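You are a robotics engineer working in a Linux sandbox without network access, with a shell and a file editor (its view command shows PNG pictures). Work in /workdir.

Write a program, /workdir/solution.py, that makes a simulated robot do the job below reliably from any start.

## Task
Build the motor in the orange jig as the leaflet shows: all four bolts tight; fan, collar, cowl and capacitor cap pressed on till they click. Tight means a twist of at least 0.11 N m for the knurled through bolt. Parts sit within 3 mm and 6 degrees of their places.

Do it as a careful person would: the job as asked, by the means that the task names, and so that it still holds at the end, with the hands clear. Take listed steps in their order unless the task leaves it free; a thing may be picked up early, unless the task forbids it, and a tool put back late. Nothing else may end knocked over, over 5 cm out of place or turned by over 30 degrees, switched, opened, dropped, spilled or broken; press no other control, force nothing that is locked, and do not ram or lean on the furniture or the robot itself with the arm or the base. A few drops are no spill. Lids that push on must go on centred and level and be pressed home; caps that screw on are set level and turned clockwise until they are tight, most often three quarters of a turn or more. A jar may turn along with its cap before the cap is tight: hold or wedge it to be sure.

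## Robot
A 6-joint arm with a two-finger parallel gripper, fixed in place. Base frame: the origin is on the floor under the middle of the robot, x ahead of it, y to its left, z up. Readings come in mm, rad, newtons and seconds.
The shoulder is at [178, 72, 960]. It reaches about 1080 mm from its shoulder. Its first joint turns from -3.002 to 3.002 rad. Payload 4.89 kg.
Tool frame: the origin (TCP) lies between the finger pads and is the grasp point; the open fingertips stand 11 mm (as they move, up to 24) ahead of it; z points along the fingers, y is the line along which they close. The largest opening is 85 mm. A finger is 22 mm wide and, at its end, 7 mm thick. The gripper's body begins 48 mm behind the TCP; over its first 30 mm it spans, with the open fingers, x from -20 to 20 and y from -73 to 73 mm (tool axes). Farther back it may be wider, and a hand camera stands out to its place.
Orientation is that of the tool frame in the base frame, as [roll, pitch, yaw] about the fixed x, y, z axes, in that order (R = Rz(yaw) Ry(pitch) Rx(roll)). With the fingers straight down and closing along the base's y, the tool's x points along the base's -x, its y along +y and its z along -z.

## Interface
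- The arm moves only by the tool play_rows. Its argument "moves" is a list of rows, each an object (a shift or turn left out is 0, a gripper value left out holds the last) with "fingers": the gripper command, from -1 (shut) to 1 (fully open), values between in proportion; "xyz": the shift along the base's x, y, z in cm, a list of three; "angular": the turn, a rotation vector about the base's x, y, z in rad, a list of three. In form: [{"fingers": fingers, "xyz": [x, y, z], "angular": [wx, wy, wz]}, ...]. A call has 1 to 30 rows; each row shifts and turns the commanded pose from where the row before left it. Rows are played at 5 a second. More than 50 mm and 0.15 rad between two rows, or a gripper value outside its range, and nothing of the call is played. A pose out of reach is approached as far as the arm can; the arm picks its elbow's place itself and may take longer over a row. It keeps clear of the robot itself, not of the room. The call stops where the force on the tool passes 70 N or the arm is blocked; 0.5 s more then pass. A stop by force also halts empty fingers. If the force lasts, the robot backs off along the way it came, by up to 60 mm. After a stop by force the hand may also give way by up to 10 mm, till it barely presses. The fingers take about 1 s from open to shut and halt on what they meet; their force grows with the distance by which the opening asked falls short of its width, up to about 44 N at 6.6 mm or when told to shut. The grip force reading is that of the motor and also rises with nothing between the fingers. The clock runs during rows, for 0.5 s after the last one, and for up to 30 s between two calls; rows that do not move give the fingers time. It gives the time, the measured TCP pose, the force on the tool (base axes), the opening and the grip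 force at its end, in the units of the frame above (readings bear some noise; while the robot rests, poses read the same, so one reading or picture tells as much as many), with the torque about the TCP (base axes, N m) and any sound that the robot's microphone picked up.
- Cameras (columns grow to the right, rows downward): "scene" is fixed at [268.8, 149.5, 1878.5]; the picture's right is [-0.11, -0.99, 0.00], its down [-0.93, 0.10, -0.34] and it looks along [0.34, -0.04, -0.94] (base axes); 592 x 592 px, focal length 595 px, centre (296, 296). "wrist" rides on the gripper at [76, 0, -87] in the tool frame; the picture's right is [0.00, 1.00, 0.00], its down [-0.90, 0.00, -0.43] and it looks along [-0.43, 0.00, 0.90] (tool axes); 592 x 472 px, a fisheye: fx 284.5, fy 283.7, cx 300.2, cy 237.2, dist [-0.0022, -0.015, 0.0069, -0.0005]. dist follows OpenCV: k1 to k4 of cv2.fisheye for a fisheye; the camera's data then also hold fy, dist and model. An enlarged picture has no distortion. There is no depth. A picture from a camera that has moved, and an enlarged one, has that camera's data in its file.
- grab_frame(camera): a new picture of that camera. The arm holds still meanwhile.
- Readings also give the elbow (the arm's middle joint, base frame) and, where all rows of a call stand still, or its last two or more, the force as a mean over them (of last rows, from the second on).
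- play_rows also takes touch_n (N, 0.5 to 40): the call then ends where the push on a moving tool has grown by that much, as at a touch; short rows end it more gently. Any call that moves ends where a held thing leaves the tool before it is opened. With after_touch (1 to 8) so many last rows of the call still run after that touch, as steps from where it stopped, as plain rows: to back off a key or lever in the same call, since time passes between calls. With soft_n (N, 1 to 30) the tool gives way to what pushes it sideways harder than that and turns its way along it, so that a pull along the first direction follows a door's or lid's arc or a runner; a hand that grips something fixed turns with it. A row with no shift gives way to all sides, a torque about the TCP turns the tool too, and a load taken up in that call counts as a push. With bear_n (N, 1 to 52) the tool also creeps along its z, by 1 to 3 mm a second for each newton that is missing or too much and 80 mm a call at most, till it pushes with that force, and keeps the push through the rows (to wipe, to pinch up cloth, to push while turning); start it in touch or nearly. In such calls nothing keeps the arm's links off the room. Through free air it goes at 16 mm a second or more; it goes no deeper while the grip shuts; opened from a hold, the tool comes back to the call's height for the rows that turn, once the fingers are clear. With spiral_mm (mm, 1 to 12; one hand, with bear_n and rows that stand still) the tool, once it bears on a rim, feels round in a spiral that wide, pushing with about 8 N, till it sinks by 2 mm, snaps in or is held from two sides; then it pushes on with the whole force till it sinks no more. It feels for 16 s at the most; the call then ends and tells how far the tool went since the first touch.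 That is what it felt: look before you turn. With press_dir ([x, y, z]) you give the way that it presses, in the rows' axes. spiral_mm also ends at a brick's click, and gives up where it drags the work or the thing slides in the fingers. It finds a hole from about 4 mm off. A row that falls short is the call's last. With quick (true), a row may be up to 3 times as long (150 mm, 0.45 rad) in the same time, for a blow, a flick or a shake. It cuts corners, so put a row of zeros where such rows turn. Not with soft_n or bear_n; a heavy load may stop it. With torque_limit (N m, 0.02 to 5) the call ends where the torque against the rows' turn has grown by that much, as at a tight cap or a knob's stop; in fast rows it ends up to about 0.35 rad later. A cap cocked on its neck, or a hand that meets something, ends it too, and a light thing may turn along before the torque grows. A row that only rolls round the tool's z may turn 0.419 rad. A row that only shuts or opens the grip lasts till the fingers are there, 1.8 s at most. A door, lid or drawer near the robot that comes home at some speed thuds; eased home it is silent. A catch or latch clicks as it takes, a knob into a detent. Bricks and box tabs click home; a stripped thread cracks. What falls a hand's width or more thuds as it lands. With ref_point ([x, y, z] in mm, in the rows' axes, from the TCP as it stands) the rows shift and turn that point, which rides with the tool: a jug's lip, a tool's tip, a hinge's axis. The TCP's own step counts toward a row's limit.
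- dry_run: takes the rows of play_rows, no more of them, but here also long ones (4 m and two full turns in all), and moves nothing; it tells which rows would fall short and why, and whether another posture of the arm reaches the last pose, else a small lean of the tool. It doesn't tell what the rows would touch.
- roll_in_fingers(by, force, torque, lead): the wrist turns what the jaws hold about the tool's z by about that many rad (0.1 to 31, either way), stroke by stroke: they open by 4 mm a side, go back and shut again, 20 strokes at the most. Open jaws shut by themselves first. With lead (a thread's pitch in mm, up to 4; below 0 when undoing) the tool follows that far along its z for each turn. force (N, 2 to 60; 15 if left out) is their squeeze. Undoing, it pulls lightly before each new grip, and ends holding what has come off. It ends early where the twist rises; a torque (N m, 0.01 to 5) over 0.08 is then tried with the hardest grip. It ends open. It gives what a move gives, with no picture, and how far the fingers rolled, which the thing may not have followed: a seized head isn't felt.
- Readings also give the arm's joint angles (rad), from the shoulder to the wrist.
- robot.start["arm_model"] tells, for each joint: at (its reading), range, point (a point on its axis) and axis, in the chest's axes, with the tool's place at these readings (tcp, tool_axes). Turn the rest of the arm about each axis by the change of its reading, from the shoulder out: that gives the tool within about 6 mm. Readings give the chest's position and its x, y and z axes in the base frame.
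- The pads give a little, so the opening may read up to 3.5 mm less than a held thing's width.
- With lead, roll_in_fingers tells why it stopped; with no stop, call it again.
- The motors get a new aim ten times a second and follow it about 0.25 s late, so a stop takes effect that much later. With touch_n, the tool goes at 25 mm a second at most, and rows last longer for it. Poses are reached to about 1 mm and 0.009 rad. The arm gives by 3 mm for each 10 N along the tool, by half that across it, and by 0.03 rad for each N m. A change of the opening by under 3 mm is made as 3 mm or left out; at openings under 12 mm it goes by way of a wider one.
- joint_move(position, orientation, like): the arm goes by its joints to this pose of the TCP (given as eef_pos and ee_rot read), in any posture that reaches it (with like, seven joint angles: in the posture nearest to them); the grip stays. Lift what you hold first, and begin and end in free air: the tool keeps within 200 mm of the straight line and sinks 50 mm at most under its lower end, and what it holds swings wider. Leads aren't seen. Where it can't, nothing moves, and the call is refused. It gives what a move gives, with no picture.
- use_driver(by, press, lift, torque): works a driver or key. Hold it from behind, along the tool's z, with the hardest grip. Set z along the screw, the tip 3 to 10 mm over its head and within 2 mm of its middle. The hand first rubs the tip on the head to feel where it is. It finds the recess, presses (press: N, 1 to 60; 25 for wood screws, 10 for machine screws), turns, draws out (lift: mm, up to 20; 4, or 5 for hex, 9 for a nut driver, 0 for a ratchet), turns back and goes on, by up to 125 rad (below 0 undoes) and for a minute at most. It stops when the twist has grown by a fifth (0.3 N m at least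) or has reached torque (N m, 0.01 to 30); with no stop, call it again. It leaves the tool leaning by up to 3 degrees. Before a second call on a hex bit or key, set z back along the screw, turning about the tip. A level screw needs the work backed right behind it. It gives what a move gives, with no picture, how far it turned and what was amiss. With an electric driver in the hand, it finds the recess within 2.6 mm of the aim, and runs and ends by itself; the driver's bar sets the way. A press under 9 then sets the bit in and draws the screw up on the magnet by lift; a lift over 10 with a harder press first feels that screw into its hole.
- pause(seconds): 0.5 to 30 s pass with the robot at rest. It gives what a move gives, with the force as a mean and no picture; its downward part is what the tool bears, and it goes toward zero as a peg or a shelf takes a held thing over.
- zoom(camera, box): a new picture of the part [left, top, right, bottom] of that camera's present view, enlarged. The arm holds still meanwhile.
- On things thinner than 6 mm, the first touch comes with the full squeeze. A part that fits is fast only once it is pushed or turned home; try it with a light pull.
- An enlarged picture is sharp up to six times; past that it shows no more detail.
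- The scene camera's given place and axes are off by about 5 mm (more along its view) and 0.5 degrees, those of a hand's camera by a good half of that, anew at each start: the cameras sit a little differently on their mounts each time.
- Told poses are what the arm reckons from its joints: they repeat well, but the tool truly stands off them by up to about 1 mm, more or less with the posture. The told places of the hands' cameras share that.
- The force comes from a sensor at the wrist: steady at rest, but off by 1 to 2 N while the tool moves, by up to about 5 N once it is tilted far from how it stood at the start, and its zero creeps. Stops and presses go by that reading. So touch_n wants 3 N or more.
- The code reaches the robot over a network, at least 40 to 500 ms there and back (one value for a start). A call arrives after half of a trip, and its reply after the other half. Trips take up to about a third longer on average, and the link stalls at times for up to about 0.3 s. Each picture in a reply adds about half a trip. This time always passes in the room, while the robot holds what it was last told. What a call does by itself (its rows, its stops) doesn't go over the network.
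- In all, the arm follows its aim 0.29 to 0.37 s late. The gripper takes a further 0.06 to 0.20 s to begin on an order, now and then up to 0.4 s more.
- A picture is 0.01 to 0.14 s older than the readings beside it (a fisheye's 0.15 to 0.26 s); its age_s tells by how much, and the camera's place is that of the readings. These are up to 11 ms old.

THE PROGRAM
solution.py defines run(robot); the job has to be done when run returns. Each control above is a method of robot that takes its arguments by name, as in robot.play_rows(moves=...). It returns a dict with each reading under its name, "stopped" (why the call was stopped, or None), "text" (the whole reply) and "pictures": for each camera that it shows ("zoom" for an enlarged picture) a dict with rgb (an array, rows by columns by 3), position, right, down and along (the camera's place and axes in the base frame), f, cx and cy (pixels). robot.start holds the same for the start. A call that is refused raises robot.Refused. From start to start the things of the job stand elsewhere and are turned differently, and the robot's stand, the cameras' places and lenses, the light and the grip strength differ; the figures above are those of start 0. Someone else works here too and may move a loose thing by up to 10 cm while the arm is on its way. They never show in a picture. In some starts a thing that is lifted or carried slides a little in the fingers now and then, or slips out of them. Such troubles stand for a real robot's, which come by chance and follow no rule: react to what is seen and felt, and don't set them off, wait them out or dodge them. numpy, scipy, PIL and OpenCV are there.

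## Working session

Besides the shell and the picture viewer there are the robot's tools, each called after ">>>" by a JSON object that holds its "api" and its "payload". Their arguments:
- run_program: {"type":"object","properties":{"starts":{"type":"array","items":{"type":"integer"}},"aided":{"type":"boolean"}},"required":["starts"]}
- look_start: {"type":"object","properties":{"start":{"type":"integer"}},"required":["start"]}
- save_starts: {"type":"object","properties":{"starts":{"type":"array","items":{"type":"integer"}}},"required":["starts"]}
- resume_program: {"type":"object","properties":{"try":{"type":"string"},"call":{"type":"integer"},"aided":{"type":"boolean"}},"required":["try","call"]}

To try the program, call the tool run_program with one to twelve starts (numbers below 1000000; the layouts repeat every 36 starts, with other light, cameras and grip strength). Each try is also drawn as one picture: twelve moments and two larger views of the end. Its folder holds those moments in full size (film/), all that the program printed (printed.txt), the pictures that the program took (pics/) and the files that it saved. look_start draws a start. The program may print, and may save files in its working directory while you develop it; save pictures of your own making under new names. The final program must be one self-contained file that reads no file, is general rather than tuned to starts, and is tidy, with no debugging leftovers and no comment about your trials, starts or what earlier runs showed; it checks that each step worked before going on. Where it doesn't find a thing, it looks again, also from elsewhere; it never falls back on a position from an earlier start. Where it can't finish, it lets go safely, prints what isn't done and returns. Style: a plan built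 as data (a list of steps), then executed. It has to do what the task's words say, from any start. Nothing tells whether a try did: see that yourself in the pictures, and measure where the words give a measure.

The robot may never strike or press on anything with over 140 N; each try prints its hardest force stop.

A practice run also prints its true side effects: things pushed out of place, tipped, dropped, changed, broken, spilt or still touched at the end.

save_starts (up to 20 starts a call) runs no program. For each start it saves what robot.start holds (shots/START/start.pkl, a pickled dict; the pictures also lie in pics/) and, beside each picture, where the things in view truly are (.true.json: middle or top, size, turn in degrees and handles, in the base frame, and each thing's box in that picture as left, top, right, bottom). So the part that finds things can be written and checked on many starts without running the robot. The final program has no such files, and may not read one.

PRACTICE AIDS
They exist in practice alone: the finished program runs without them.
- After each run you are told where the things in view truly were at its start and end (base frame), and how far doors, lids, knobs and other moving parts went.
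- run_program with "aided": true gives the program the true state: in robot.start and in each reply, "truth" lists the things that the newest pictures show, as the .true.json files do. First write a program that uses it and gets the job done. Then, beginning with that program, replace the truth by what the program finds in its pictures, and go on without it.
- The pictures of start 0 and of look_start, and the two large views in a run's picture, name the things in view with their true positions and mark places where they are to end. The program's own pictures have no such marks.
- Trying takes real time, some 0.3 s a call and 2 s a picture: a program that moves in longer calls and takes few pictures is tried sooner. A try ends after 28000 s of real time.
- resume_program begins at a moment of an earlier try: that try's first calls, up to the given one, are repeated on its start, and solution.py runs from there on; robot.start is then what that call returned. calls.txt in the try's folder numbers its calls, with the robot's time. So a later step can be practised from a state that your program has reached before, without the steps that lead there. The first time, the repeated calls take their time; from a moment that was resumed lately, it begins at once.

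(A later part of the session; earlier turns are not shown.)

```bash
cd /workdir && cat src/g_hands.py
```

```text
from f_eye import *  # dev

# ---------------------------------------------------------------- handling

# The pitches and offsets of grasps, the handiest first.
END_STYLES = [(0, 0), (0.25, 0), (-0.25, 0), (0, 4.5), (0, -4.5), (0.5, 0), (-0.5, 0), (0.25, 4), (-0.25, -4),
              (0.75, 0), (-0.75, 0)]
SIDE_STYLES = [(pitch, 0) for pitch in (0.785, 0.6, 0.95, 1.2, 1.5, -1.5, -1.2, -0.95, -0.7, 1.95, -1.95, 2.2, -2.2)]
ENDWISE_STYLES = [(QUARTER, aside) for aside in (0, 6, -6)]
PRESS_FORCES = (13, 21, 29, 37, 45, 52)
TURNS = np.arange(24) * np.pi / 12


def alike(shape, at):
    """The poses in which the shape looks as it does in this one."""
    return [at @ upright([0, 0, 0], yaw) for yaw in (np.arange(0, 6.28, shape.period) if shape.period else TURNS)]


def likeliest(misses):
    """Where to try for a hole next, after these places were tried in vain."""
    aims = grid(4, 0.33)
    odds = np.exp(-np.linalg.norm(aims, axis=1))
    for miss in misses:
        odds *= 1 - 0.9 * np.exp(-(np.linalg.norm(aims - miss, axis=1) / 1.2) ** 2)
    return aims[odds.argmax()]


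class Hands:
    """Takes, carries and sets down the things on the bench."""

    def __init__(self, arm, eye, bench):
        self.arm, self.eye, self.bench = arm, eye, bench
        self.held = self.grasp = self.in_hand = self.as_taken = self.home = self.gripped = None

    # -- moving

    def within_reach(self, tool):
        inward = -unit((tool[:3, 3] - self.arm.shoulder) * [1, 1, 0])
        return next((near for near in (shifted(tool, d * inward) for d in range(0, 300, 4)) if self.arm.reaches(near)), tool)

    def lowest(self, way, balls, gap):
        """For each pose of the way, the least height of the tool that leaves this gap."""
        swept, others = carried(balls, way), self.bench.others(self.held)
        low = gap - self.bench.headroom(swept)
        high = low + 384

        def free(lift):
            return self.bench.room(swept + lift[:, None, None] * [0, 0, 1, 0], others, gap) >= gap

        high = np.where(free(low), low, high)
        for _ in range(6):
            middle = (low + high) / 2
            clear = free(middle)
            low, high = np.where(clear, low, middle), np.where(clear, middle, high)
        return high + [step[2, 3] for step in way]

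    def balls(self, opening=None):
        """Balls that cover the hand, on its way to this opening, and what it holds."""
        openings = (self.arm.opening, opening or self.arm.opening)
        hull = apply(self.in_hand, self.held.shape.hull()) if self.held else np.zeros((0, 3))
        return np.vstack([hand_balls(max(openings), tip_ahead(min(openings))), np.c_[hull, np.zeros(len(hull))]])

    def travel(self, goal, opening=None):
        """Goes to the goal clear of everything. A part is carried low, and round things rather than over them."""
        arm, balls = self.arm, self.balls(opening)
        across = (goal[:3, 3] - arm.place) * [1, 1, 0]
        swing = np.linalg.norm(turn_vector(goal[:3, :3] @ arm.tool[:3, :3].T))
        straight = arm.way(goal, int(max(np.linalg.norm(across) / 18, 6 * swing, 2)))
        if self.held is None:
            height = max(self.lowest(straight, balls, 20).max(), arm.place[2], goal[2, 3])
            route = [self.within_reach(shifted(step, (height - step[2, 3]) * UP)) for step in straight]
        else:
            bulges = np.linalg.norm(across) * np.array([0, 0.15, -0.15, 0.3, -0.3, 0.5, -0.5])
            route = min((self.carry_route(straight, balls, bulge * unit(np.cross(UP, across))) for bulge in bulges),
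                        key=lambda option: option[0])[1]
        arm.follow([route[:1], route[1:], [goal]], step=25 if self.held else 45, opening=opening)

    def carry_route(self, straight, balls, bulge):
        """The way, bent sideways by the bulge and following the heights of the things below: (cost, poses)."""
        way = [shifted(step, np.sin(s) * bulge) for step, s in zip(straight, np.linspace(0, np.pi, len(straight)))]
        least = self.lowest(way, balls, 14)
        apart = np.abs(np.subtract.outer(*[np.arange(len(way))] * 2))
        heights = (least - 45 * np.maximum(apart - 1, 0)).max(1)
        way = [shifted(step, (height - step[2, 3]) * UP) for step, height in zip(way, heights)]
        route = [self.within_reach(step) for step in way]
        places = np.array([step[:3, 3] for step in route])
        astray = np.linalg.norm(places - [step[:3, 3] for step in way], axis=1) + 50 * ~self.bench.spans(places, 50)
        lengths = np.linalg.norm(np.gradient(places[:, :2], axis=0), axis=1)
        return (lengths * (self.bench.headroom(carried(balls, route)) + 20 + 10 * astray)).sum(), route

    def rise(self, by):
        self.arm.follow([[self.within_reach(shifted(self.arm.tool, by * UP))]], step=15)

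    def draw_out(self):
        """Draws the hand back as far as it takes to get from under what overhangs it; returns that shift."""
        tool, balls, others = self.arm.tool, self.balls(), self.bench.others(self.held)

        def gap(shift):
            far = np.linalg.norm(shift)
            way = [shifted(tool, min(gone, far) * unit(shift) + max(gone - far, 0) * UP) for gone in range(6, 160, 6)]
            return self.bench.room(carried(balls, way), others, 2.5).min() - 0.02 * far

        best = max((-far * unit(tool[:3, 2] * [1, 1, steep]) for far in (0, 12, 25, 40, 60) for steep in (1, 0.25)), key=gap)
        if best.any():
            self.note("drawn out", best, gap(0 * best), gap(best))  # dev
            self.arm.follow([[shifted(tool, best)]], step=10)
        return best

    # -- looking

    def look_at(self, thing, margin):
        reach = max(thing.shape.radius, thing.shape.height / 2)
        return self.eye.look(thing.middle, reach + margin, self.bench.screens(thing, self.held))

    def locate(self, thing, span, propped=FLAT):
        """Measures afresh where a resting thing is; tells whether it was found within the span."""
        view, shape = self.look_at(thing, span + 6), thing.shape
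        at, share = fit_near([view], shape, thing.at, span)
        if propped and share < 0.8:
            raised = search([view], shape, [shifted(thing.at, z * UP) for z in range(-2, 16, 2)], span, keep=3)
            other, better = best_fit([view], shape, raised, PROPPED)
            if better > max(share + 0.1, 0.62):
                at, share = other, better
        self.seen("locate", view, thing, at, share)  # dev
        thing.astray = share < (0.4 if shape.slender else 0.47)
        if not thing.astray:
            thing.at = at
        return not thing.astray

    def in_sight(self, thing):
        """Whether most of the thing can be seen from where the camera is."""
        eye, points = (self.arm.tool @ self.eye.mount)[:3, 3], thing.shape.edges[:, :3]
        screens = [(self.arm.tool, finger_solids(self.arm.opening)), *self.bench.screens(thing)]
        return screened(screens, apply(thing.at, points), eye).mean() < 0.4

    def check_hold(self, doubtful=False):
        """Measures afresh how the part sits in the fingers, in which it may have slid or turned. A picture tells
        little of how far off a slender part is, so short of doubt that is taken to slide downward only."""
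        thing, tool, shape = self.held, self.arm.tool, self.held.shape
        if abs(self.arm.opening - self.gripped) > 2.5:
            raise Trouble(f"the {thing.kind} has slipped in the fingers")
        earlier, thing.at = thing.at, tool @ self.in_hand
        view, axes = self.look_at(thing, 12), tool[:3, :3]
        at, share = fit([view], shape, thing.at, (0.3, 0.6, 0.15, 0.003, 0.002, 0.01), axes, (5, 3, 2))
        if share < 0.8:
            pads, best = apply(tool, [0, 0, tip_ahead(self.gripped) - 5]), share + 0.12
            lever = np.linalg.norm(apply(at, shape.edges[:, :3]) - pads, axis=1).max()
            guesses = [nudged(at, np.array([0, 0, 0, 0, tilt, 0]), pads, axes)
                       for tilt in np.linspace(-0.2, 0.2, 2 * int(0.13 * lever) + 3)]
            guesses += [nudged(at, np.array([0, 0, 0, tilt, 0, 0]), pads, axes)
                        for tilt in (-0.04, -0.02, 0.02, 0.04) if not shape.slender]
            guesses += [at @ upright([0, 0, 0], twist) for twist in np.arange(-12, 13) * 0.03 if shape.period]
            if shape.slender and not doubtful and share > 0.35:
                ways, play = unit(UP + thing.at[:3, :3] @ earlier[2, :3])[None], 0.5
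            else:
                ways, play = axes[:, [0, 2]].T, 2.0
            for guess in search([view], shape, guesses, 10, ways, keep=4):
                slid, better = fit([view], shape, guess, play * np.array([1, 1, 1, 0.008, 0.02, 0.02]), axes)
                self.seen("hold-loose", view, thing, slid, better)  # dev
                risen = (apply(slid @ inverse(tool @ self.as_taken), pads) - pads)[2]
                worth = better - 0.5 * lean_of(inverse(thing.at) @ slid) - 0.08 * max(risen - 0.5, 0)
                if worth > best:
                    at, share, best = slid, better, worth
        self.seen("hold", view, thing, at, share)  # dev
        if share < min(0.25, 0.5 * view.edges_of(shape, at)[2]):
            raise Trouble(f"the {thing.kind} is not seen in the fingers")
        thing.at, self.in_hand = at, inverse(tool) @ at
        return view

    def drift(self, view, mark):
        """The shift by which a fixed thing seems off its place in this picture, from the arm's present posture."""
        view.screens = view.screens[:1] + self.bench.screens(mark)
        at, share = fit([view], mark.shape, mark.at, (1, 1, 0.2, 0.002, 0.002, 0.005), reaches=(6, 3, 2))
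        self.seen("mark", view, mark, at, share)  # dev
        enough = np.clip(1.2 * view.edges_of(mark.shape, at)[2], 0.15, 0.5)
        return at @ inverse(mark.at) if share > enough else np.eye(4)

    # -- choosing a grasp

    def needs_pinch(self, thing):
        """A thin part that lies flat can only be nipped by the pads' corners."""
        return thing.shape.height < 3 and not self.bench.on_rest(thing)

    def grasps(self, thing, pitch, aside):
        if pitch == QUARTER:
            return [endwise_grasp(thing.shape, azimuth, share * thing.shape.radius, aside, roll) for azimuth in TURNS
                    for share in (0.65, 0.2) for roll in (QUARTER, -QUARTER) if not thing.shape.slender]
        if thing.lying:
            return [Grasp(azimuth, pitch, *grip) for grip in SIDE_GRIPS[thing.kind] for azimuth in TURNS]
        width, height = END_GRIPS[thing.kind]
        if self.needs_pinch(thing):
            return [Grasp(azimuth, pitch, width, HEADROOM + 0.3, aside=3.5 * np.sign(pitch) * np.cos(pitch))
                    for azimuth in TURNS if abs(pitch) > 0.4]
        return [Grasp(azimuth, pitch, width, height, aside=aside) for azimuth in (TURNS[::12] if thing.kind == "stator" else TURNS)]

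    def merit(self, grasp, at, others):
        """How good the grasp is with the part at this pose; below zero if it won't do."""
        tool = at @ grasp.hand
        if tilt_of(tool) > 1.2 or not self.arm.reaches(shifted(tool, 15 * UP)):
            return -1.0
        balls = carried(grasp.balls, [backed(tool, back) for back in (0, 15, 40, 80, 115)])
        gap = self.bench.room(balls, others, 6).min()
        shut = self.bench.room(carried(grasp.pads, [tool]), others, 1).min()
        if gap < 0.7 or shut < 0 or self.bench.headroom(balls).min() < HEADROOM:
            return -1.0
        return gap + 9 - 3 * tilt_of(tool) - 0.2 * abs(grasp.aside) - 0.6 * abs(self.arm.roll(tool))

    def choose_grasp(self, thing, seats, release, others=None, suits=lambda grasp: True):
        """The best grasp that has room both where the part is and `release` over one of the seats, with that seat."""
        others, best = self.bench.others(thing) if others is None else others, (-np.inf, None, None)
        for style in SIDE_STYLES + ENDWISE_STYLES if thing.lying else END_STYLES:
            options = [(self.merit(grasp, thing.at, others), grasp) for grasp in self.grasps(thing, *style) if suits(grasp)]
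            options = [(here - grasp.drawback - 5 * thing.in_vain.count(grasp.style), grasp)
                       for here, grasp in options if here > 0]
            for here, grasp in sorted(options, key=lambda option: -option[0])[:5 if thing.shape.period else 2]:
                there = [self.merit(grasp, shifted(seat, release * UP), others) for seat in seats]
                if max(there) > 0 and here + max(there) > best[0]:
                    best = here + max(there), grasp, seats[np.argmax(there)]
            if best[0] > 24:
                break
        return best[1:]

    # -- taking and putting

    def standoff(self, thing, grasp):
        """How far back along its axis the tool is clear of the part."""
        tool = thing.at @ grasp.hand
        top = apply(thing.at, thing.shape.hull())[:, 2].max()
        return (top - carried(grasp.balls, [tool])[0, :, 2].min() + 8) / -tool[2, 2]

    def straddle(self, thing, grasp):
        """Brings the open fingers down on both sides of the part."""
        arm, back = self.arm, min(self.standoff(thing, grasp), 70)
        self.travel(self.within_reach(backed(thing.at @ grasp.hand, back + 45)), grasp.opening)
        if not self.locate(thing, 10):
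            raise Trouble(f"the {thing.kind} is not where it was")
        arm.move(self.within_reach(backed(thing.at @ grasp.hand, back)), step=25)
        if self.in_sight(thing) and not self.locate(thing, 3):
            raise Trouble(f"the {thing.kind} is not where it was")
        tool = thing.at @ grasp.hand
        snug = grasp.opening - grasp.width < 3
        for aside in (0, 0.6, -0.6, 0, 1.2, -1.2) if snug else (0, 0):
            start = shifted(backed(tool, back), aside * tool[:3, 1])
            arm.trim(start, 0.35 if snug else 0.7)
            touched = arm.feel((tool[2, 3] - arm.place[2]) / tool[2, 2] * tool[:3, 2], 7, 5)
            if not touched or arm.place[2] < tool[2, 3] + 2:
                return
            arm.move(start, step=10)
        thing.astray = True
        raise Trouble(f"the fingers met something beside the {thing.kind}")

    def take(self, thing, grasp):
        arm = self.arm
        self.straddle(thing, grasp)
        pinch = self.needs_pinch(thing)
        if pinch:
            arm.feel(-4 * UP, 3, 1)
            arm.set_opening(grasp.width + 2)
        arm.set_opening(grasp.width - 2 if pinch else 0)
        miss = inverse(arm.tool) @ thing.at @ grasp.hand
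        if pinch:
            arm.shift(6 * UP, 3)
            arm.set_opening(0)
        if abs(arm.opening - grasp.width + 1) > 3:
            arm.set_opening(grasp.opening)
            thing.astray = True
            raise Trouble(f"the fingers missed the {thing.kind}")
        self.held, self.grasp, self.home, self.gripped, arm.loaded = thing, grasp, thing.at, arm.opening, True
        self.in_hand = pose(miss[:3, 3] * [1, 0, 1], turn(turn_vector(miss[:3, :3]) * [0, 1, 0])) @ inverse(grasp.hand)
        self.as_taken = self.in_hand
        if not thing.socket:
            self.home = shifted(self.home, self.draw_out() * [1, 1, 0])
        self.rise(thing.socket + 14)
        self.check_hold()

    def over(self, seat, height):
        """The tool pose that holds the part this high over its seat."""
        return shifted(seat, height * UP) @ inverse(self.in_hand)

    def above(self, seat):
        """How high the held part is over its seat."""
        return (self.arm.tool @ self.in_hand)[2, 3] - seat[2, 3]

    def lower(self, seat, entry, release, mark=None):
        """Carries the part over its seat and lowers it to `release` or less, feeling for the way in below `entry`.
        `mark` is a thing that the seat belongs to and that is to be seen from there."""
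        arm, misses = self.arm, []
        self.travel(self.over(seat, entry + 14))
        view = self.check_hold()
        if mark:
            seat = self.drift(view, mark) @ seat
        for attempt in range(14):
            start = shifted(self.over(seat, entry + 6), likeliest(misses))
            arm.move(start, step=12)
            arm.trim(start)
            arm.feel(-(entry + 8.5) * UP, 8 if self.grasp.width > 39 else 6, 3)
            self.note("lowered", self.above(seat), (arm.tool @ self.in_hand - seat)[:2, 3], arm.force)  # dev
            if self.above(seat) > release and attempt % 3 == 0:
                self.check_hold(doubtful=attempt > 3)
            if self.above(seat) <= release:
                return
            misses.append((arm.tool @ self.in_hand - seat)[:3, 3] * [1, 1, 0])
            arm.shift((entry + 6 - self.above(seat)) * UP, 10)
        self.held.in_vain.append(self.grasp.style)
        raise Trouble(f"the {self.held.kind} does not go in")

    def release(self):
        self.held, self.arm.loaded = None, False
        self.arm.set_opening(self.grasp.opening)

    def let_go(self, seat):
        thing = self.held
        self.release()
        thing.at = seat
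        self.arm.follow([[self.within_reach(backed(self.arm.tool, min(self.standoff(thing, self.grasp), 70) + 25))]], step=15)

    def press(self, thing, seat):
        """Pushes on the part's top with the fingertips, harder and harder, until it clicks."""
        arm, others, clicks = self.arm, self.bench.others(thing), self.arm.clicks
        grasp = max((Grasp(azimuth, 0, 11, thing.shape.height, play=0) for azimuth in TURNS),
                    key=lambda grasp: self.merit(grasp, seat, others))
        if self.merit(grasp, seat, others) < 0:
            raise Trouble(f"there is no room to press the {thing.kind}")
        start = backed(seat @ grasp.hand, 18)
        self.travel(start, grasp.opening)
        arm.trim(start)
        arm.feel(-21 * UP, 5, 3)
        self.note("touched", arm.place[2] - start[2, 3] + 18)  # dev
        for force in PRESS_FORCES:
            if arm.clicks > clicks or arm.place[2] > start[2, 3] - 10:
                break
            arm.play([row()] * 4, bear_n=force)
            self.note("pressed", force, arm.place[2] - start[2, 3] + 18, arm.force)  # dev
        arm.shift(20 * UP, 10)
        self.rise(25)

    def put_back(self):
        """Sets the held part down where it came from; failing that, on an open place, by feel alone."""
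        arm, thing = self.arm, self.held
        self.rise(20)
        try:
            self.lower(self.home, thing.socket + 30, max(thing.socket - 15, 0) or 45)
        except Dropped:
            raise
        except Trouble:
            at = arm.tool @ self.in_hand
            lowest = apply(at, thing.shape.hull())[:, 2].min()
            spot = self.bench.open_spots(thing, arm.shoulder)[0]
            self.travel(shifted(arm.tool, spot - [at[0, 3], at[1, 3], lowest - 50]))
            arm.feel(-70 * UP, 6, 4)
        self.let_go(arm.tool @ self.in_hand)

    def withdraw(self):
        """After a trouble: puts back what is still held, and lifts the hand clear."""
        arm, thing = self.arm, self.held
        if thing:
            arm.rest(1.0)
            thing.at, thing.astray = arm.tool @ self.in_hand, True
            if arm.opening > max(self.gripped - 6, self.gripped / 2):
                self.put_back()
            else:
                self.release()
        self.draw_out()
        self.rise(max(self.bench.table + 200 - arm.place[2], 30))
```

```bash
cd /workdir && cat src/i_job.py
```

```text
from h_scout import *  # dev

# ---------------------------------------------------------------- the plan


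@dataclass
class Step:
    """action: the method of Job that does it. A part's seat lies at `offset`, turned by `yaw`, in the frame of the
    step named by `on`. It can first meet something `entry` over its seat, and may be let go `release` over it."""
    action: str
    name: str
    kind: str = ""
    on: str = ""
    offset: tuple = (0, 0, 0)
    entry: float = 0.0
    release: float = 2.0
    yaw: float = 0.0
    mark: str = ""


PLAN = [
    Step("measure", "jig"),
    Step("survey", "parts"),
    Step("clear", "room in the jig"),
    Step("place", "front shield", "front shield", "jig", (0, 0, 34), entry=7),
    Step("place", "front bearing", "bearing", "front shield", (0, 0, 13), entry=5, release=3.5),
    Step("place", "stator", "stator", "front shield", (0, 0, 8), entry=8, yaw=-QUARTER),
    Step("stand", "rotor upright in the rack", "rotor"),
    Step("place", "rotor", "rotor", "front shield", (0, 0, -27), entry=56, release=20, mark="stator"),
    Step("place", "sleeve", "sleeve", "rotor", (0, 0, 88), entry=70, release=22),
    Step("place", "rear bearing", "bearing", "rotor", (0, 0, 107), entry=51, release=6),
    Step("place", "washer", "washer", "rotor", (0, 0, 116), entry=42, release=6),
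    Step("place", "rear shield", "rear shield", "stator", (0, 0, 68), entry=55),
    *(Step("place", f"bolt {k + 1}", "bolt", "rear shield", (*hole, -69.2), entry=78, release=20, mark="rear shield")
      for k, hole in enumerate(BOLT_HOLES)),
    *(Step("tighten", f"bolt {k} tight", on=f"bolt {k}") for k in (1, 3, 2, 4)),
    Step("press", "fan", "fan", "rear shield", (0, 0, 22.8), entry=32, release=5),
    Step("press", "collar", "collar", "rear shield", (0, 0, 45), entry=11, release=5),
    Step("press", "cowl", "cowl", "rear shield", (0, 0, 2.8), entry=52, release=6, mark="rear shield"),
    Step("place", "capacitor", "capacitor", "stator", (*CUP, 9), entry=25, release=8),
    Step("press", "capacitor cap", "cap", "capacitor", (0, 0, 48), entry=8, release=3.5),
    Step("leave", "hands clear"),
]
TRIES = 7
# A bolt: the grip that clears the shaft, the twist (N m), the thread's pitch and its length (rad).
BOLT_GRIP, BOLT_TWIST, BOLT_PITCH, BOLT_THREAD = (14.8, 87), 0.18, 0.8, 8 * np.pi


class Job:
    """Carries out the steps of the plan; each can be tried again after a trouble."""

    def __init__(self, robot):
        self.arm = Arm(robot)
        self.eye = Eye(self.arm)
        self.bench = self.hands = self.scout = self.seat = None
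        self.parts = {}
        self.troubles = (Trouble, robot.Refused, ArithmeticError, LookupError, ValueError, cv2.error)

    def do(self, step):
        """Tries the step until it has worked; returns whether it did."""
        self.seat = None
        for attempt in range(TRIES):
            try:
                if attempt:
                    self.recover(step)
                getattr(self, step.action)(step)
                return True
            except self.troubles as trouble:
                print(f"{step.name}: {trouble}")
        return False

    def recover(self, step):
        if self.hands:
            self.hands.withdraw()
            for thing in [thing for thing in self.bench.things if thing.astray]:
                self.scout.find_again(thing, self.seat if thing is self.parts.get(step.name) else None)

    def give_up(self):
        """Puts down what is held and lifts the hand clear, as far as that can be done."""
        for _ in range(3 if self.hands else 0):
            try:
                return self.hands.withdraw()
            except self.troubles as trouble:
                print(f"letting go: {trouble}")

    # -- getting ready

    def measure(self, step):
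        self.bench = Bench(find_jig(self.arm, self.eye))
        self.hands = Hands(self.arm, self.eye, self.bench)
        self.scout = Scout(self.hands)
        self.scout.measure_jig()
        self.parts[step.name] = self.bench.one("jig")

    def survey(self, step):
        self.scout.survey()

    def clear(self, step):
        """The rotor may lie where the motor is to stand."""
        rotor = self.bench.one("rotor")
        if np.abs(apply(inverse(self.bench.frame) @ rotor.at, rotor.shape.hull())[:, :2]).max(1).min() < 75:
            self.stand(step)

    def stand(self, step):
        """Stands the rotor in the rack's hole, long end up, where it can be taken from above."""
        hands, rotor, rack = self.hands, self.bench.one("rotor"), self.bench.one("rack")
        if not rotor.lying:
            return
        self.scout.go_and_see(rack.at[:3, 3], 230, yaw_of(self.bench.frame))
        hands.locate(rack, 4)
        rack.astray, self.parts[step.name] = False, rotor
        seats = alike(rotor.shape, rack.at @ pose([0, 0, RACK_FLOOR]))
        self.bring(rotor, seats, ROTOR_SOCKET, 25, lambda grasp: grasp.width > 40 and 0 < grasp.pitch < 1, rack)
        hands.let_go(self.seat)
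        if not hands.locate(rotor, 3):
            raise Trouble("the rotor does not stand in the rack")
        rotor.socket = ROTOR_SOCKET

    # -- moving parts

    def open_places(self, thing):
        """Poses on free parts of the table, from which the part is easy to take."""
        spots = self.bench.open_spots(thing, self.arm.shoulder)
        if thing.lying:
            return [on_its_side(thing.shape, spot, np.arctan2(*(spot - self.arm.shoulder)[1::-1]) + turned)
                    for spot in spots for turned in np.r_[TURNS[5:10], -TURNS[5:10]]]
        return [upright(spot, yaw) for spot in spots for yaw in TURNS]

    def set_aside(self, thing, choose):
        """Moves a part to an open place, with a grasp from `choose`; returns whether there was one."""
        grasp, place = choose(thing, self.open_places(thing), 1.0)
        if grasp:
            self.hands.note("aside", thing.kind, grasp.pitch, grasp.width)  # dev
            self.hands.take(thing, grasp)
            self.hands.lower(place, 0.0, 6.0)
            self.hands.let_go(place)
            thing.socket = 0.0
            if not self.hands.locate(thing, 10):
                raise Trouble(f"the {thing.kind} did not stay where it was put")
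        return bool(grasp)

    def make_room(self, thing, seats, release, suits=lambda grasp: True):
        """Chooses a grasp and a seat, and first sets aside the loose parts that would be in the way."""
        hands, bench, ends = self.hands, self.bench, np.array([thing.middle, seats[0][:3, 3]])
        away = {other: np.linalg.norm(ends - other.middle, axis=1).min()
                for other in bench.others(thing) if other.loose and not other.socket}
        near = sorted((other for other in away if away[other] < 220), key=away.get)
        for cleared in [[]] + [[other] for other in near[:5]] + [near]:
            grasp, seat = hands.choose_grasp(thing, seats, release, bench.others(thing, *cleared), suits)
            if grasp and not cleared:
                return grasp, seat
            if grasp and all(self.set_aside(other, hands.choose_grasp) for other in cleared
                             if min(hands.merit(grasp, at, [other]) for at in (thing.at, shifted(seat, release * UP))) < 0):
                return hands.choose_grasp(thing, seats, release, bench.others(thing), suits)
        return None, None

    def bring(self, thing, seats, entry, release, suits=lambda grasp: True, mark=None):
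        """Takes the part and lowers it onto one of the seats, by way of an open place if no grasp suits both."""
        grasp, seat = self.make_room(thing, seats, release, suits)
        if not grasp and not thing.socket and self.set_aside(thing, self.make_room):
            grasp, seat = self.make_room(thing, seats, release, suits)
        if not grasp:
            thing.astray = not thing.socket
            raise Trouble(f"there is no room to take the {thing.kind}")
        self.seat = seat
        self.hands.note("grasp", thing.kind, grasp.pitch, grasp.aside, grasp.width)  # dev
        self.hands.take(thing, grasp)
        self.hands.lower(seat, entry, release, mark)

    # -- assembling

    def part_and_seats(self, step):
        if step.name not in self.parts:
            free = [thing for thing in self.bench.all(step.kind) if thing.loose]
            self.parts[step.name] = min(free, key=lambda thing: np.linalg.norm(thing.middle - self.bench.frame[:3, 3]))
        thing = self.parts[step.name]
        return thing, alike(thing.shape, self.parts[step.on].at @ upright(step.offset, step.yaw))

    @staticmethod
    def sits(thing, seat, proud=0.0):
        """Whether the part was last seen on this seat, or no more than `proud` over it."""
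        x, y, z = (thing.at - seat)[:3, 3]
        turned = wrap(yaw_of(thing.at) - yaw_of(seat), thing.shape.period) if thing.shape.period else 0.0
        slack = 3.0 if thing.shape.slender else 1.6
        level_enough = lean_of(thing.at) < min(0.07, 2 / thing.shape.radius)
        return np.hypot(x, y) < 2.4 and -slack < z < slack + proud and level_enough and abs(turned) < 0.07

    def accept(self, thing, seat):
        """Checks that the part sits on its seat, and notes where exactly."""
        if not self.sits(thing, seat):
            self.hands.note("askew", (thing.at - seat)[:3, 3], lean_of(thing.at))  # dev
            raise Trouble(f"the {thing.kind} does not sit right")
        yaw = yaw_of(seat) + (wrap(yaw_of(thing.at) - yaw_of(seat), thing.shape.period) if thing.shape.period else 0.0)
        thing.at, thing.loose = upright(np.r_[thing.middle[:2], seat[2, 3]], yaw), False

    def put_on(self, thing, seats, step):
        self.bring(thing, seats, step.entry, step.release, mark=self.parts.get(step.mark))
        felt_home = abs(self.hands.above(self.seat)) < 2.2
        self.hands.let_go(self.seat)
        thing.socket = step.entry
        if not (felt_home and self.hands.locate(thing, 3) or self.hands.locate(thing, 3, PROPPED)):
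            raise Trouble(f"the {thing.kind} is not on its seat")

    def place(self, step):
        thing, seats = self.part_and_seats(step)
        if thing.kind == "rotor":
            self.stand(step)
        if not self.sits(thing, seats[0]):
            self.put_on(thing, seats, step)
        self.accept(thing, seats[0])

    def tighten(self, step):
        """Rolls the bolt's head between the fingers until its thread is used up and the twist is reached."""
        arm, hands, bolt = self.arm, self.hands, self.parts[step.on]
        bolt.at = upright(bolt.at[:3, 3], np.arctan2(*(bolt.middle - arm.shoulder)[1::-1]))
        hands.straddle(bolt, Grasp(0.0, 0.0, *BOLT_GRIP))
        for _ in range(4):
            reply = arm.note(arm.robot.roll_in_fingers(by=31, force=15, torque=BOLT_TWIST, lead=BOLT_PITCH))
            turned = min(reply.get("fingers rolled", 0.0), BOLT_THREAD - bolt.turned)
            bolt.at, bolt.turned = shifted(bolt.at, -BOLT_PITCH * turned / (2 * np.pi) * UP), bolt.turned + turned
            if reply["stopped"]:
                break
        hands.rise(40)
        if "torque asked" not in (reply["stopped"] or ""):
            raise Trouble("the bolt does not come tight")
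        if bolt.turned < 0.75 * BOLT_THREAD:
            raise Trouble("the bolt binds before its head is down")

    def press(self, step):
        """Puts the part on, and presses it until it has clicked."""
        arm, hands = self.arm, self.hands
        thing, seats = self.part_and_seats(step)
        clicks = sum(earlier.action == "press" for earlier in PLAN[:PLAN.index(step) + 1])
        if arm.clicks < clicks:
            self.put_on(thing, seats, step)
            if not self.sits(thing, seats[0], step.release):
                raise Trouble(f"the {thing.kind} does not sit right")
        if arm.clicks < clicks:
            hands.press(thing, self.seat)
        if arm.clicks < clicks:
            raise Trouble(f"the {thing.kind} does not click")
        thing.at = self.seat  # dev
        hands.locate(thing, 3, PROPPED)  # dev
        hands.note("FINAL", (thing.at - self.seat)[:3, 3])  # dev
        thing.at, thing.loose, thing.astray = self.seat, False, False

    def leave(self, step):
        self.hands.rise(80)


def run(robot):
    job = Job(robot)
    for done, step in enumerate(PLAN):
        print_step(job, step)  # dev
        if not job.do(step):
            job.give_up()
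            print("Not done: " + ", ".join(step.name for step in PLAN[done:]))
            return
    print("The motor is built.")
```

```bash
cd /workdir && cat src/d_bench.py src/h_scout.py
```

```text
from c_vision import *  # dev

# ---------------------------------------------------------------- the bench and the room on it

REST_HEIGHT, BOLT_SOCKET, ROTOR_SOCKET, RACK_FLOOR = 14.0, 36.0, 48.0, 4.0


class Thing:
    """loose: a part that is yet to be fitted; astray: not surely at `at`; socket: how deep it stands in a hole;
    turned: how far it has been screwed in; in_vain: the styles of grasp with which it did not go in."""

    def __init__(self, kind, at, loose=True, socket=0.0):
        self.kind, self.at, self.loose, self.socket = kind, at, loose, socket
        self.astray, self.turned, self.in_vain = False, 0.0, []

    @property
    def shape(self):
        return SHAPES[self.kind]

    @property
    def middle(self):
        return apply(self.at, [0, 0, self.shape.height / 2])

    @property
    def lying(self):
        return bool(lean_of(self.at) > LYING)


def hand_balls(opening, tip):
    """Balls (x, y, z, radius in the tool frame) that cover the gripper and its camera."""
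    half = opening / 2
    outline = np.array([(13, -49, 18), (half, tip - 38, 18), (half, tip - 37, 11), (half, tip, 11), (half + 7, tip, 11),
                        (half + 14, tip - 6, 11), (half + 14, tip - 28, 11), (half + 31, tip - 42, 14),
                        (half + 31, tip - 56, 14), (63 + opening / 10, -63 - opening / 4, 14)])
    finger = np.vstack([np.linspace(a, b, int(np.linalg.norm((b - a)[:2]) / 5) + 1, endpoint=False)
                        for a, b in zip(outline, outline[1:])])
    balls = [(across * wide, side * y, z, 0) for y, z, wide in finger for side in (-1, 1) for across in (-1, 0, 1)]
    balls += [(0, y, z, 20) for y in (-36, -18, 0, 18, 36) for z in (-69, -90)]
    balls += [(x, y, -98, 16) for x in (-36, 58, 83) for y in (-24, -8, 8, 24)]
    return np.array(balls + [(0, 0, z, 42) for z in range(-125, -230, -25)] + [(0, 0, -WRIST_BACK, 70)], float)


def finger_solids(opening):
    """What hides things from the hand's camera (tool frame)."""
    tip = tip_ahead(opening)
    return [block(-110, -49, 21, 40)] + [solid for side in (-1, 1) for solid in (
        block(tip - 38, tip + 0.5, 12, 4.5, (0, side * (opening / 2 + 3.5))),
        block(tip - 45, tip - 3, 12, 8, (0, side * (opening / 2 + 8))),
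        block(tip - 60, tip - 35, 15, 16, (0, side * (opening / 2 + 16))))]


def carried(balls, frames):
    """These balls at each of the frames."""
    frames = np.asarray(frames)
    centres = balls[:, :3] @ np.swapaxes(frames[:, :3, :3], 1, 2) + frames[:, None, :3, 3]
    return np.concatenate([centres, np.broadcast_to(balls[:, 3:], centres.shape[:2] + (1,))], -1)


class Bench:
    """What is known to stand on the table. The jig's pose, with x away from the robot, is the table's frame."""

    def __init__(self, jig):
        self.frame, self.table, self.things = jig, jig[2, 3], [Thing("jig", jig, loose=False)]

    def add(self, *details):
        self.things.append(Thing(*details))
        return self.things[-1]

    def all(self, kind):
        return [thing for thing in self.things if thing.kind == kind]

    def one(self, kind):
        return self.all(kind)[0]

    def others(self, *left_out):
        return [thing for thing in self.things if thing not in left_out]

    def screens(self, *left_out):
        return [(thing.at, thing.shape.solids) for thing in self.others(*left_out) if not thing.astray]

    def spans(self, points, margin=0.0):
        """Whether the points lie over the part of the table that is worked on."""
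        x, y, _ = np.moveaxis(apply(inverse(self.frame), points), -1, 0)
        return (x > margin - 250) & (x < 380 - margin) & (np.abs(y) < 600 - margin)

    @staticmethod
    def room(balls, things, enough):
        """For each set of balls, the least gap to these things."""
        gaps = np.full(balls.shape[:-1], float(enough))
        for thing in things:
            local, radii = apply(inverse(thing.at), balls[..., :3]), balls[..., 3]
            near = ((np.hypot(local[..., 0], local[..., 1]) < thing.shape.radius + radii + enough)
                    & (local[..., 2] < thing.shape.height + radii + enough))
            if near.any():
                gaps[near] = np.minimum(gaps[near], distance_to(thing.shape.solids, local[near]) - radii[near])
        return gaps.min(-1)

    def gap(self, point):
        return self.room(np.r_[point, 0][None], self.things, 50)

    def admits(self, shape, at):
        """Whether such a thing can be there without passing through the others; if it lies, it may sag into them."""
        hull = shape.hull()
        if lean_of(at) > LYING:
            hull[:, :2] = hull[:, :2].clip(-6, 6)
        return self.room(np.c_[apply(at, hull), np.zeros(len(hull))], self.things, 1) > -4

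    def on_rest(self, thing):
        return any(np.linalg.norm(apply(rest.at, REST_HEIGHT * UP) - thing.middle) < 6 for rest in self.all("rest"))

    def ledges(self, point):
        """The heights over the table of the broad tops round this point."""
        return sorted({round(thing.at[2, 3] - self.table + solid[6]) for thing in self.things
                       for solid in thing.shape.solids if solid[2:4].min() > 17 and thing.kind != "leaflet"
                       and not thing.lying and np.linalg.norm((thing.middle - point)[:2]) < thing.shape.radius + 40})

    def open_spots(self, thing, shoulder):
        """Roomy places on the table, near the thing and within easy reach."""
        spots = apply(self.frame, grid((180, 450), 30))
        spots = spots[self.spans(spots, 85) & (np.abs(np.linalg.norm((spots - shoulder)[:, :2], axis=1) - 600) < 170)]
        room = self.room(np.c_[spots, np.zeros(len(spots))][:, None], self.others(thing), 130)
        distance = np.linalg.norm(spots - thing.middle, axis=1)
        return spots[np.argsort(np.abs(distance - 150) - 6 * room)[:3]]

    def headroom(self, balls):
        return (balls[..., 2] - balls[..., 3]).min(-1) - self.table


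# ---------------------------------------------------------------- grasps

# Over a part's end: the width gripped, and how high above its foot the fingertips come.
END_GRIPS = {"front shield": (40, 9.8), "bearing": (30, 3), "stator": (84, 35), "rotor": (7.8, 133),
             "sleeve": (16, 8), "washer": (24, -2.5), "rear shield": (40, 10), "bolt": (14.8, 82),
             "fan": (20, 12.5), "collar": (17, 2), "cowl": (36, 40), "capacitor": (25, 37), "cap": (27, 3)}
# Across a part that lies: the width, the place along its axis, how far the fingers pass the axis, and how much
# less sure that hold is.
SIDE_GRIPS = {"rotor": [(40.6, 70, 14, 0), (40.6, 68, 8, 0), (9.6, 102, 9, 4), (9.6, 36, 9, 4), (40.6, 69, 3, 7)],
              "sleeve": [(16, 12, 6, 0)], "capacitor": [(25, 41, 10.5, 0), (25, 26, 7, 1), (25, 10, 7, 1)],
              "collar": [(17, 4, 7, 0), (17, 5.5, 6, 1)], "cap": [(27, 5, 10, 0), (27, 7.5, 8, 1)],
              "bolt": [(14.8, 87, 5.5, 0), (14.8, 87, 3.5, 0), (4.6, 62, 3.5, 4), (4.6, 35, 2.8, 4)]}
HEADROOM = 1.2


class Grasp:
    """A way to hold a part: `hand` is the tool's pose in the part's frame. The tool comes from the part's upper
    end, turned by the azimuth and pitched away from its axis; `aside` moves the pads off the part's middle;
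    `play` is how much wider than the part the fingers open."""

    def __init__(self, azimuth, pitch, width, height, beyond=None, drawback=0.0, aside=0.0, play=9.0):
        axes, tip = hand_axes(0, pitch), tip_ahead(width)
        corners = np.array([[-11, 0, tip], [11, 0, tip]]) @ axes.T
        if beyond is None:
            crossing = axes @ [7 * np.clip(pitch / 0.5, -1, 1), 0, tip]
            place = [aside - crossing[0], 0, height - corners[:, 2].min()]
        else:
            side = np.sign(pitch)
            crossing = axes @ [-11 * side * np.clip(2 - abs(pitch) / (np.pi / 4), -1, 1), 0, tip]
            place = [side * (beyond - (side * corners[:, 0]).max()), 0, height - crossing[2]]
        self.hand = upright([0, 0, 0], azimuth) @ pose(place, axes)
        self.width, self.pitch, self.aside, self.drawback = width, pitch, aside, drawback
        self.opening, self.style = min(width + play, FULL_OPENING), (pitch, height, aside)
        self.balls = hand_balls(self.opening, tip)
        self.pads = np.array([(x, side * width / 2, tip, 0) for x in (-11, -5, 0, 5, 11) for side in (-1, 1)])


def endwise_grasp(shape, azimuth, beyond, aside, roll):
    """A grasp of a lying part by its two ends."""
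    grasp = Grasp(azimuth, QUARTER, shape.height, shape.height / 2, beyond, 4.0, aside)
    grasp.hand = grasp.hand @ upright([0, 0, 0], roll) @ pose([aside, 0, 0])
    return grasp


def backed(tool, by):
    """The tool drawn back along its own axis."""
    return shifted(tool, -by * tool[:3, 2])


def tilt_of(tool):
    return np.arccos(np.clip(-tool[2, 2], -1, 1))
from g_hands import *  # dev

# ---------------------------------------------------------------- looking for things

SOUGHT = ["rack", "rear shield", "front shield", "stator", "cowl", "fan", "capacitor", "rotor", "bearing", "bearing",
          "washer", "sleeve", "cap", "collar"]
TWINS = {"front shield": "rear shield", "rear shield": "front shield"}
STATIONS = [(150, -135), (150, 135), (150, 400), (-90, 400), (-90, 135), (-90, -135), (-90, -400), (150, -400)]
# Each further round of looking comes from another side and asks less of a match.
ROUNDS = [(0.0, 0.66), (0.9, 0.58), (-0.9, 0.5), (2.2, 0.47)]
CERTAIN = 0.79
# Heading, slant and tilt of the views of the jig from which the camera's mount is measured.
MOUNT_VIEWS = [(0, 0.3, 0), (1.5, 0.3, 0), (-1.5, 0.3, 0), (0, 0.75, 0.45), (0, -0.15, -0.45), (0, -0.05, 0), (1, 0.7, 0.4)]


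def find_jig(arm, eye):
    """The jig's rough pose, with x away from the robot."""
    start, scene = arm.tool, arm.robot.start["pictures"]["scene"]
    levels = (start[2, 3] - 450, start[2, 3] - 100)
    for swing in (0, 0.7, -0.7, 1.4, -1.4):
        if swing:
            arm.move(shifted(upright([0, 0, 0], swing) @ start, 100 * UP))
            scene = arm.robot.grab_frame(camera="scene")["pictures"]["scene"]
        at, share = jig_in(View(scene, told_pose(scene)), levels)
        if share < 0.7:
            at, share = jig_in(eye.look(apply(arm.tool @ eye.mount, [0, 0, 300]), 600), levels)
        if share > 0.6:
            bearing = np.arctan2(*(at[:3, 3] - arm.shoulder)[1::-1])
            return upright(at[:3, 3], bearing + wrap(yaw_of(at) - bearing, QUARTER))
    raise Trouble("the jig is not to be seen")


class Scout:
    """Finds out where the things on the bench are."""

    def __init__(self, hands):
        self.hands, self.arm, self.eye, self.bench = hands, hands.arm, hands.eye, hands.bench

    def go_and_see(self, point, height, heading):
        """Moves the camera this high over the table, to where it sees the point as steeply as the arm allows."""
        point = np.array([point[0], point[1], self.bench.table])
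        outward = np.arctan2(*(point - self.arm.shoulder)[1::-1])
        tools = [self.eye.viewpoint(point, height, outward + share * wrap(heading - outward), slant, tilt)
                 for slant, tilt in ((0.2, 0), (0.35, 0), (0.45, 0.15), (0.6, 0.3), (0.75, 0.45), (0.9, 0.6))
                 for share in (1, 0.5)]
        balls = hand_balls(FULL_OPENING, tip_ahead(FULL_OPENING))
        free = [tool for tool in tools if self.arm.reaches(tool) and self.hands.lowest([tool], balls, 20)[0] <= tool[2, 3]]
        if free or height > 450:
            self.hands.travel(free[0] if free else self.hands.within_reach(tools[-1]), FULL_OPENING)
        else:
            self.go_and_see(point, height + 60, heading)

    def measure_jig(self):
        """Finds the jig exactly, and with it the table's height and the true mount of the camera."""
        bench, jig = self.bench, self.bench.one("jig")
        self.go_and_see(jig.middle, 390, yaw_of(jig.at))
        at, share = jig_in(self.eye.look(jig.middle, 160), (bench.table - 70, bench.table + 70))
        if share < 0.4:
            raise Trouble("the jig is not where it seemed to be")
        at = upright(at[:3, 3], yaw_of(jig.at) + wrap(yaw_of(at) - yaw_of(jig.at), QUARTER))
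        middle, views = apply(at, [0, 0, 20]), []
        for heading, slant, tilt in MOUNT_VIEWS:
            tool = self.eye.viewpoint(middle, 260 * np.cos(slant), yaw_of(at) + heading, slant, tilt)
            self.hands.travel(self.hands.within_reach(tool))
            views.append(self.eye.look(middle, 100))
        fix, at, share = calibrate(views, jig.shape, at)
        self.hands.note("calibrated", fix[:3, 3], at[:3, 3], share)  # dev
        if share < 0.6:
            raise Trouble("the views of the jig do not agree")
        self.eye.mount = self.eye.mount @ fix
        jig.at, bench.frame, bench.table = at, at, at[2, 3]

    def candidates(self, view, thing, feet):
        """Poses, at these heights over the table, in which the thing may be in this picture; the likeliest first."""
        shape, bench, found = thing.shape, self.bench, []
        postures = [False, True] if thing.astray and shape.toppled else [shape.slender]
        for foot in {0, *feet, REST_HEIGHT * (thing.kind == "washer")}:
            for lying in postures:
                colours = shape.toppled[3] if lying else shape.colours
                size, top = max(outer for _, _, outer, _ in colours), colours[0][0] * UP
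                apart = thing.astray and not foot
                spots = view.spots(colours, bench.table + foot, np.clip(size / 18, 1, 3), 25, apart)
                free = [place for score, place in spots if score > (0.15 if apart else 0.3) and bench.spans(place)
                        and view.shows(place[None] + top, 12)[0] and bench.gap(place + top) > 1
                        and (foot not in feet or bench.gap(place) < 3)]
                for place in free[:2 if thing.kind == "rotor" else 4]:
                    at, share = examine(view, shape, place, lying)
                    found.append((likeness(view, shape, at, share) - 0.15 * (foot in feet), at))
        return [at for worth, at in sorted(found, key=lambda item: -item[0])[:3] if worth > 0.3]

    def recognise(self, wide, thing, feet, sure):
        """Looks closely at the thing's candidates. Returns how well the best one matches, its pose and its
        picture; these two are None if there is none that matches better than `sure`."""
        shape, best = thing.shape, (sure, None, None)
        for thing.at in self.candidates(wide, thing, feet):
            close = self.hands.look_at(thing, 30 if thing.kind == "washer" else 12)
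            at, share = fit_near([close], shape, thing.at, 3)
            worth = likeness(close, shape, at, share)
            if thing.kind in TWINS and fit_near([close], SHAPES[TWINS[thing.kind]], at, 4)[1] > share:
                continue
            if 0.2 < worth < CERTAIN and (thing.lying or thing.astray):
                other, share = prop_up([close], shape, at, self.bench.table)
                if likeness(close, shape, other, share) > worth + 0.08:
                    at, worth = other, likeness(close, shape, other, share) - 0.04
            self.hands.seen("scan", close, thing, at, worth)  # dev
            if worth > best[0] and close.edges_of(shape, at)[2] > 0.5 and self.bench.admits(shape, at):
                best = worth, at, close
            if best[0] > CERTAIN:
                break
        return best

    def scan(self, point, height, heading, sought, sure, feet=()):
        """Looks round the point for the sought things, and moves those it recognises to the bench."""
        bench, unsure = self.bench, {}
        self.go_and_see(point, height, heading)
        wide = self.eye.look(np.array([point[0], point[1], bench.table]), 0.72 * height)
        for thing in list(sought):
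            wide.screens = wide.screens[:1] + bench.screens()
            worth, at, close = self.recognise(wide, thing, feet, sure)
            if close:
                sought.remove(thing)
                self.enter(thing, at, close)
                flat = lean_of(at) < 0.01 and (at[2, 3] < bench.table + 1 or bench.on_rest(thing))
                if thing.kind == "stator" or thing.loose and not (flat and worth > CERTAIN):
                    unsure[thing] = max(sure - 0.12, 0.4) if flat else 0.4
        for thing, enough in unsure.items():
            if self.size_up(thing) < enough:
                thing.astray = True
                bench.things.remove(thing)
                sought.append(thing)
        return wide

    def enter(self, thing, at, view):
        """Puts a thing that was found on the bench, with what belongs to it."""
        bench = self.bench
        thing.at, thing.astray, thing.socket, thing.loose = at, False, 0.0, thing.kind != "rack"
        bench.things.append(thing)
        if thing.kind == "rack":
            for slot in RACK_SLOTS:
                bench.add("bolt", at @ pose([*slot, RACK_FLOOR]), True, BOLT_SOCKET)
        if thing.kind == "washer" and abs(at[2, 3] - bench.table - REST_HEIGHT) < 3:
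            bench.things = bench.others(*bench.all("rest"))
            view.screens = view.screens[:1] + bench.screens()
            rest, share = examine(view, SHAPES["rest"], np.r_[at[:2, 3], bench.table], False)
            self.hands.seen("rest", view, Thing("rest", rest), rest, share)  # dev
            bench.add("rest", rest, False)

    def size_up(self, thing):
        """Measures a thing from several sides, since it may rest on others or be the other way round.
        Returns how well it matches."""
        shape, table = thing.shape, self.bench.table
        views, bearing = [], np.arctan2(*(thing.middle - self.arm.shoulder)[1::-1])
        for turned in (0.0, 1.1, -1.1):
            self.go_and_see(thing.middle - 35 * level(bearing + turned), thing.middle[2] - table + 205, bearing + turned)
            views.append(self.hands.look_at(thing, 20))
        at, share = thing.at, 0.0
        for first in range(3):
            if share < 0.52:
                at, share = max((at, share), prop_up(views[first:] + views[:first], shape, at, table), key=lambda item: item[1])
        flat = laid_flat(shape, at, table + REST_HEIGHT * self.bench.on_rest(thing))
        settled, its_share = best_fit(views, shape, [flat], FLAT)
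        if its_share > share - 0.03 or np.linalg.norm(apply(at, shape.hull()) - apply(flat, shape.hull()), axis=1).max() < 3:
            at, share = settled, its_share
        for view in views: self.hands.seen("size", view, thing, at, share)  # dev
        thing.at = at
        return min(share, np.mean([likeness(view, shape, at, share) for view in views]))

    def sweep(self, sought):
        """Goes over the whole table until the sought things and the leaflet are found."""
        bench, views = self.bench, []
        for turned, sure in ROUNDS:
            for station in STATIONS:
                if not sought and bench.all("leaflet"):
                    return
                view = self.scan(apply(bench.frame, [*station, 0]), 390, yaw_of(bench.frame) + turned, sought, sure)
                views = views[-1:] + [view]
                if len(views) > 1 and not bench.all("leaflet"):
                    leaflet = leaflet_in(views, bench.frame)
                    if leaflet is not None:
                        bench.add("leaflet", leaflet, False)
            for thing in sought:
                thing.astray = thing.kind != "rack"
        if sought:
            raise Trouble("not to be seen: " + ", ".join(thing.kind for thing in sought))

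    def survey(self):
        self.bench.things = self.bench.all("jig")
        self.sweep([Thing(kind, None) for kind in SOUGHT])

    def find_again(self, thing, seat=None):
        """Looks for a part that is astray: on its seat, round where it was last known, then everywhere."""
        bench, last, middle = self.bench, thing.at, thing.middle
        bearing = np.arctan2(*(middle - self.arm.shoulder)[1::-1])
        for expected in (seat, self.hands.home if thing.socket else None):
            if expected is not None and np.linalg.norm((expected - last)[:2, 3]) < 25:
                thing.at = expected
                self.go_and_see(thing.middle, thing.middle[2] - bench.table + 260, bearing)
                if self.hands.locate(thing, 4, PROPPED):
                    return
        bench.things.remove(thing)
        sought = [thing]
        try:
            for turned, sure in ROUNDS[:3]:
                if sought:
                    self.scan(middle, 350, bearing + turned, sought, sure, bench.ledges(middle))
            self.sweep(sought)
        finally:
            if sought:
                thing.at = last
                bench.things.append(thing)
```

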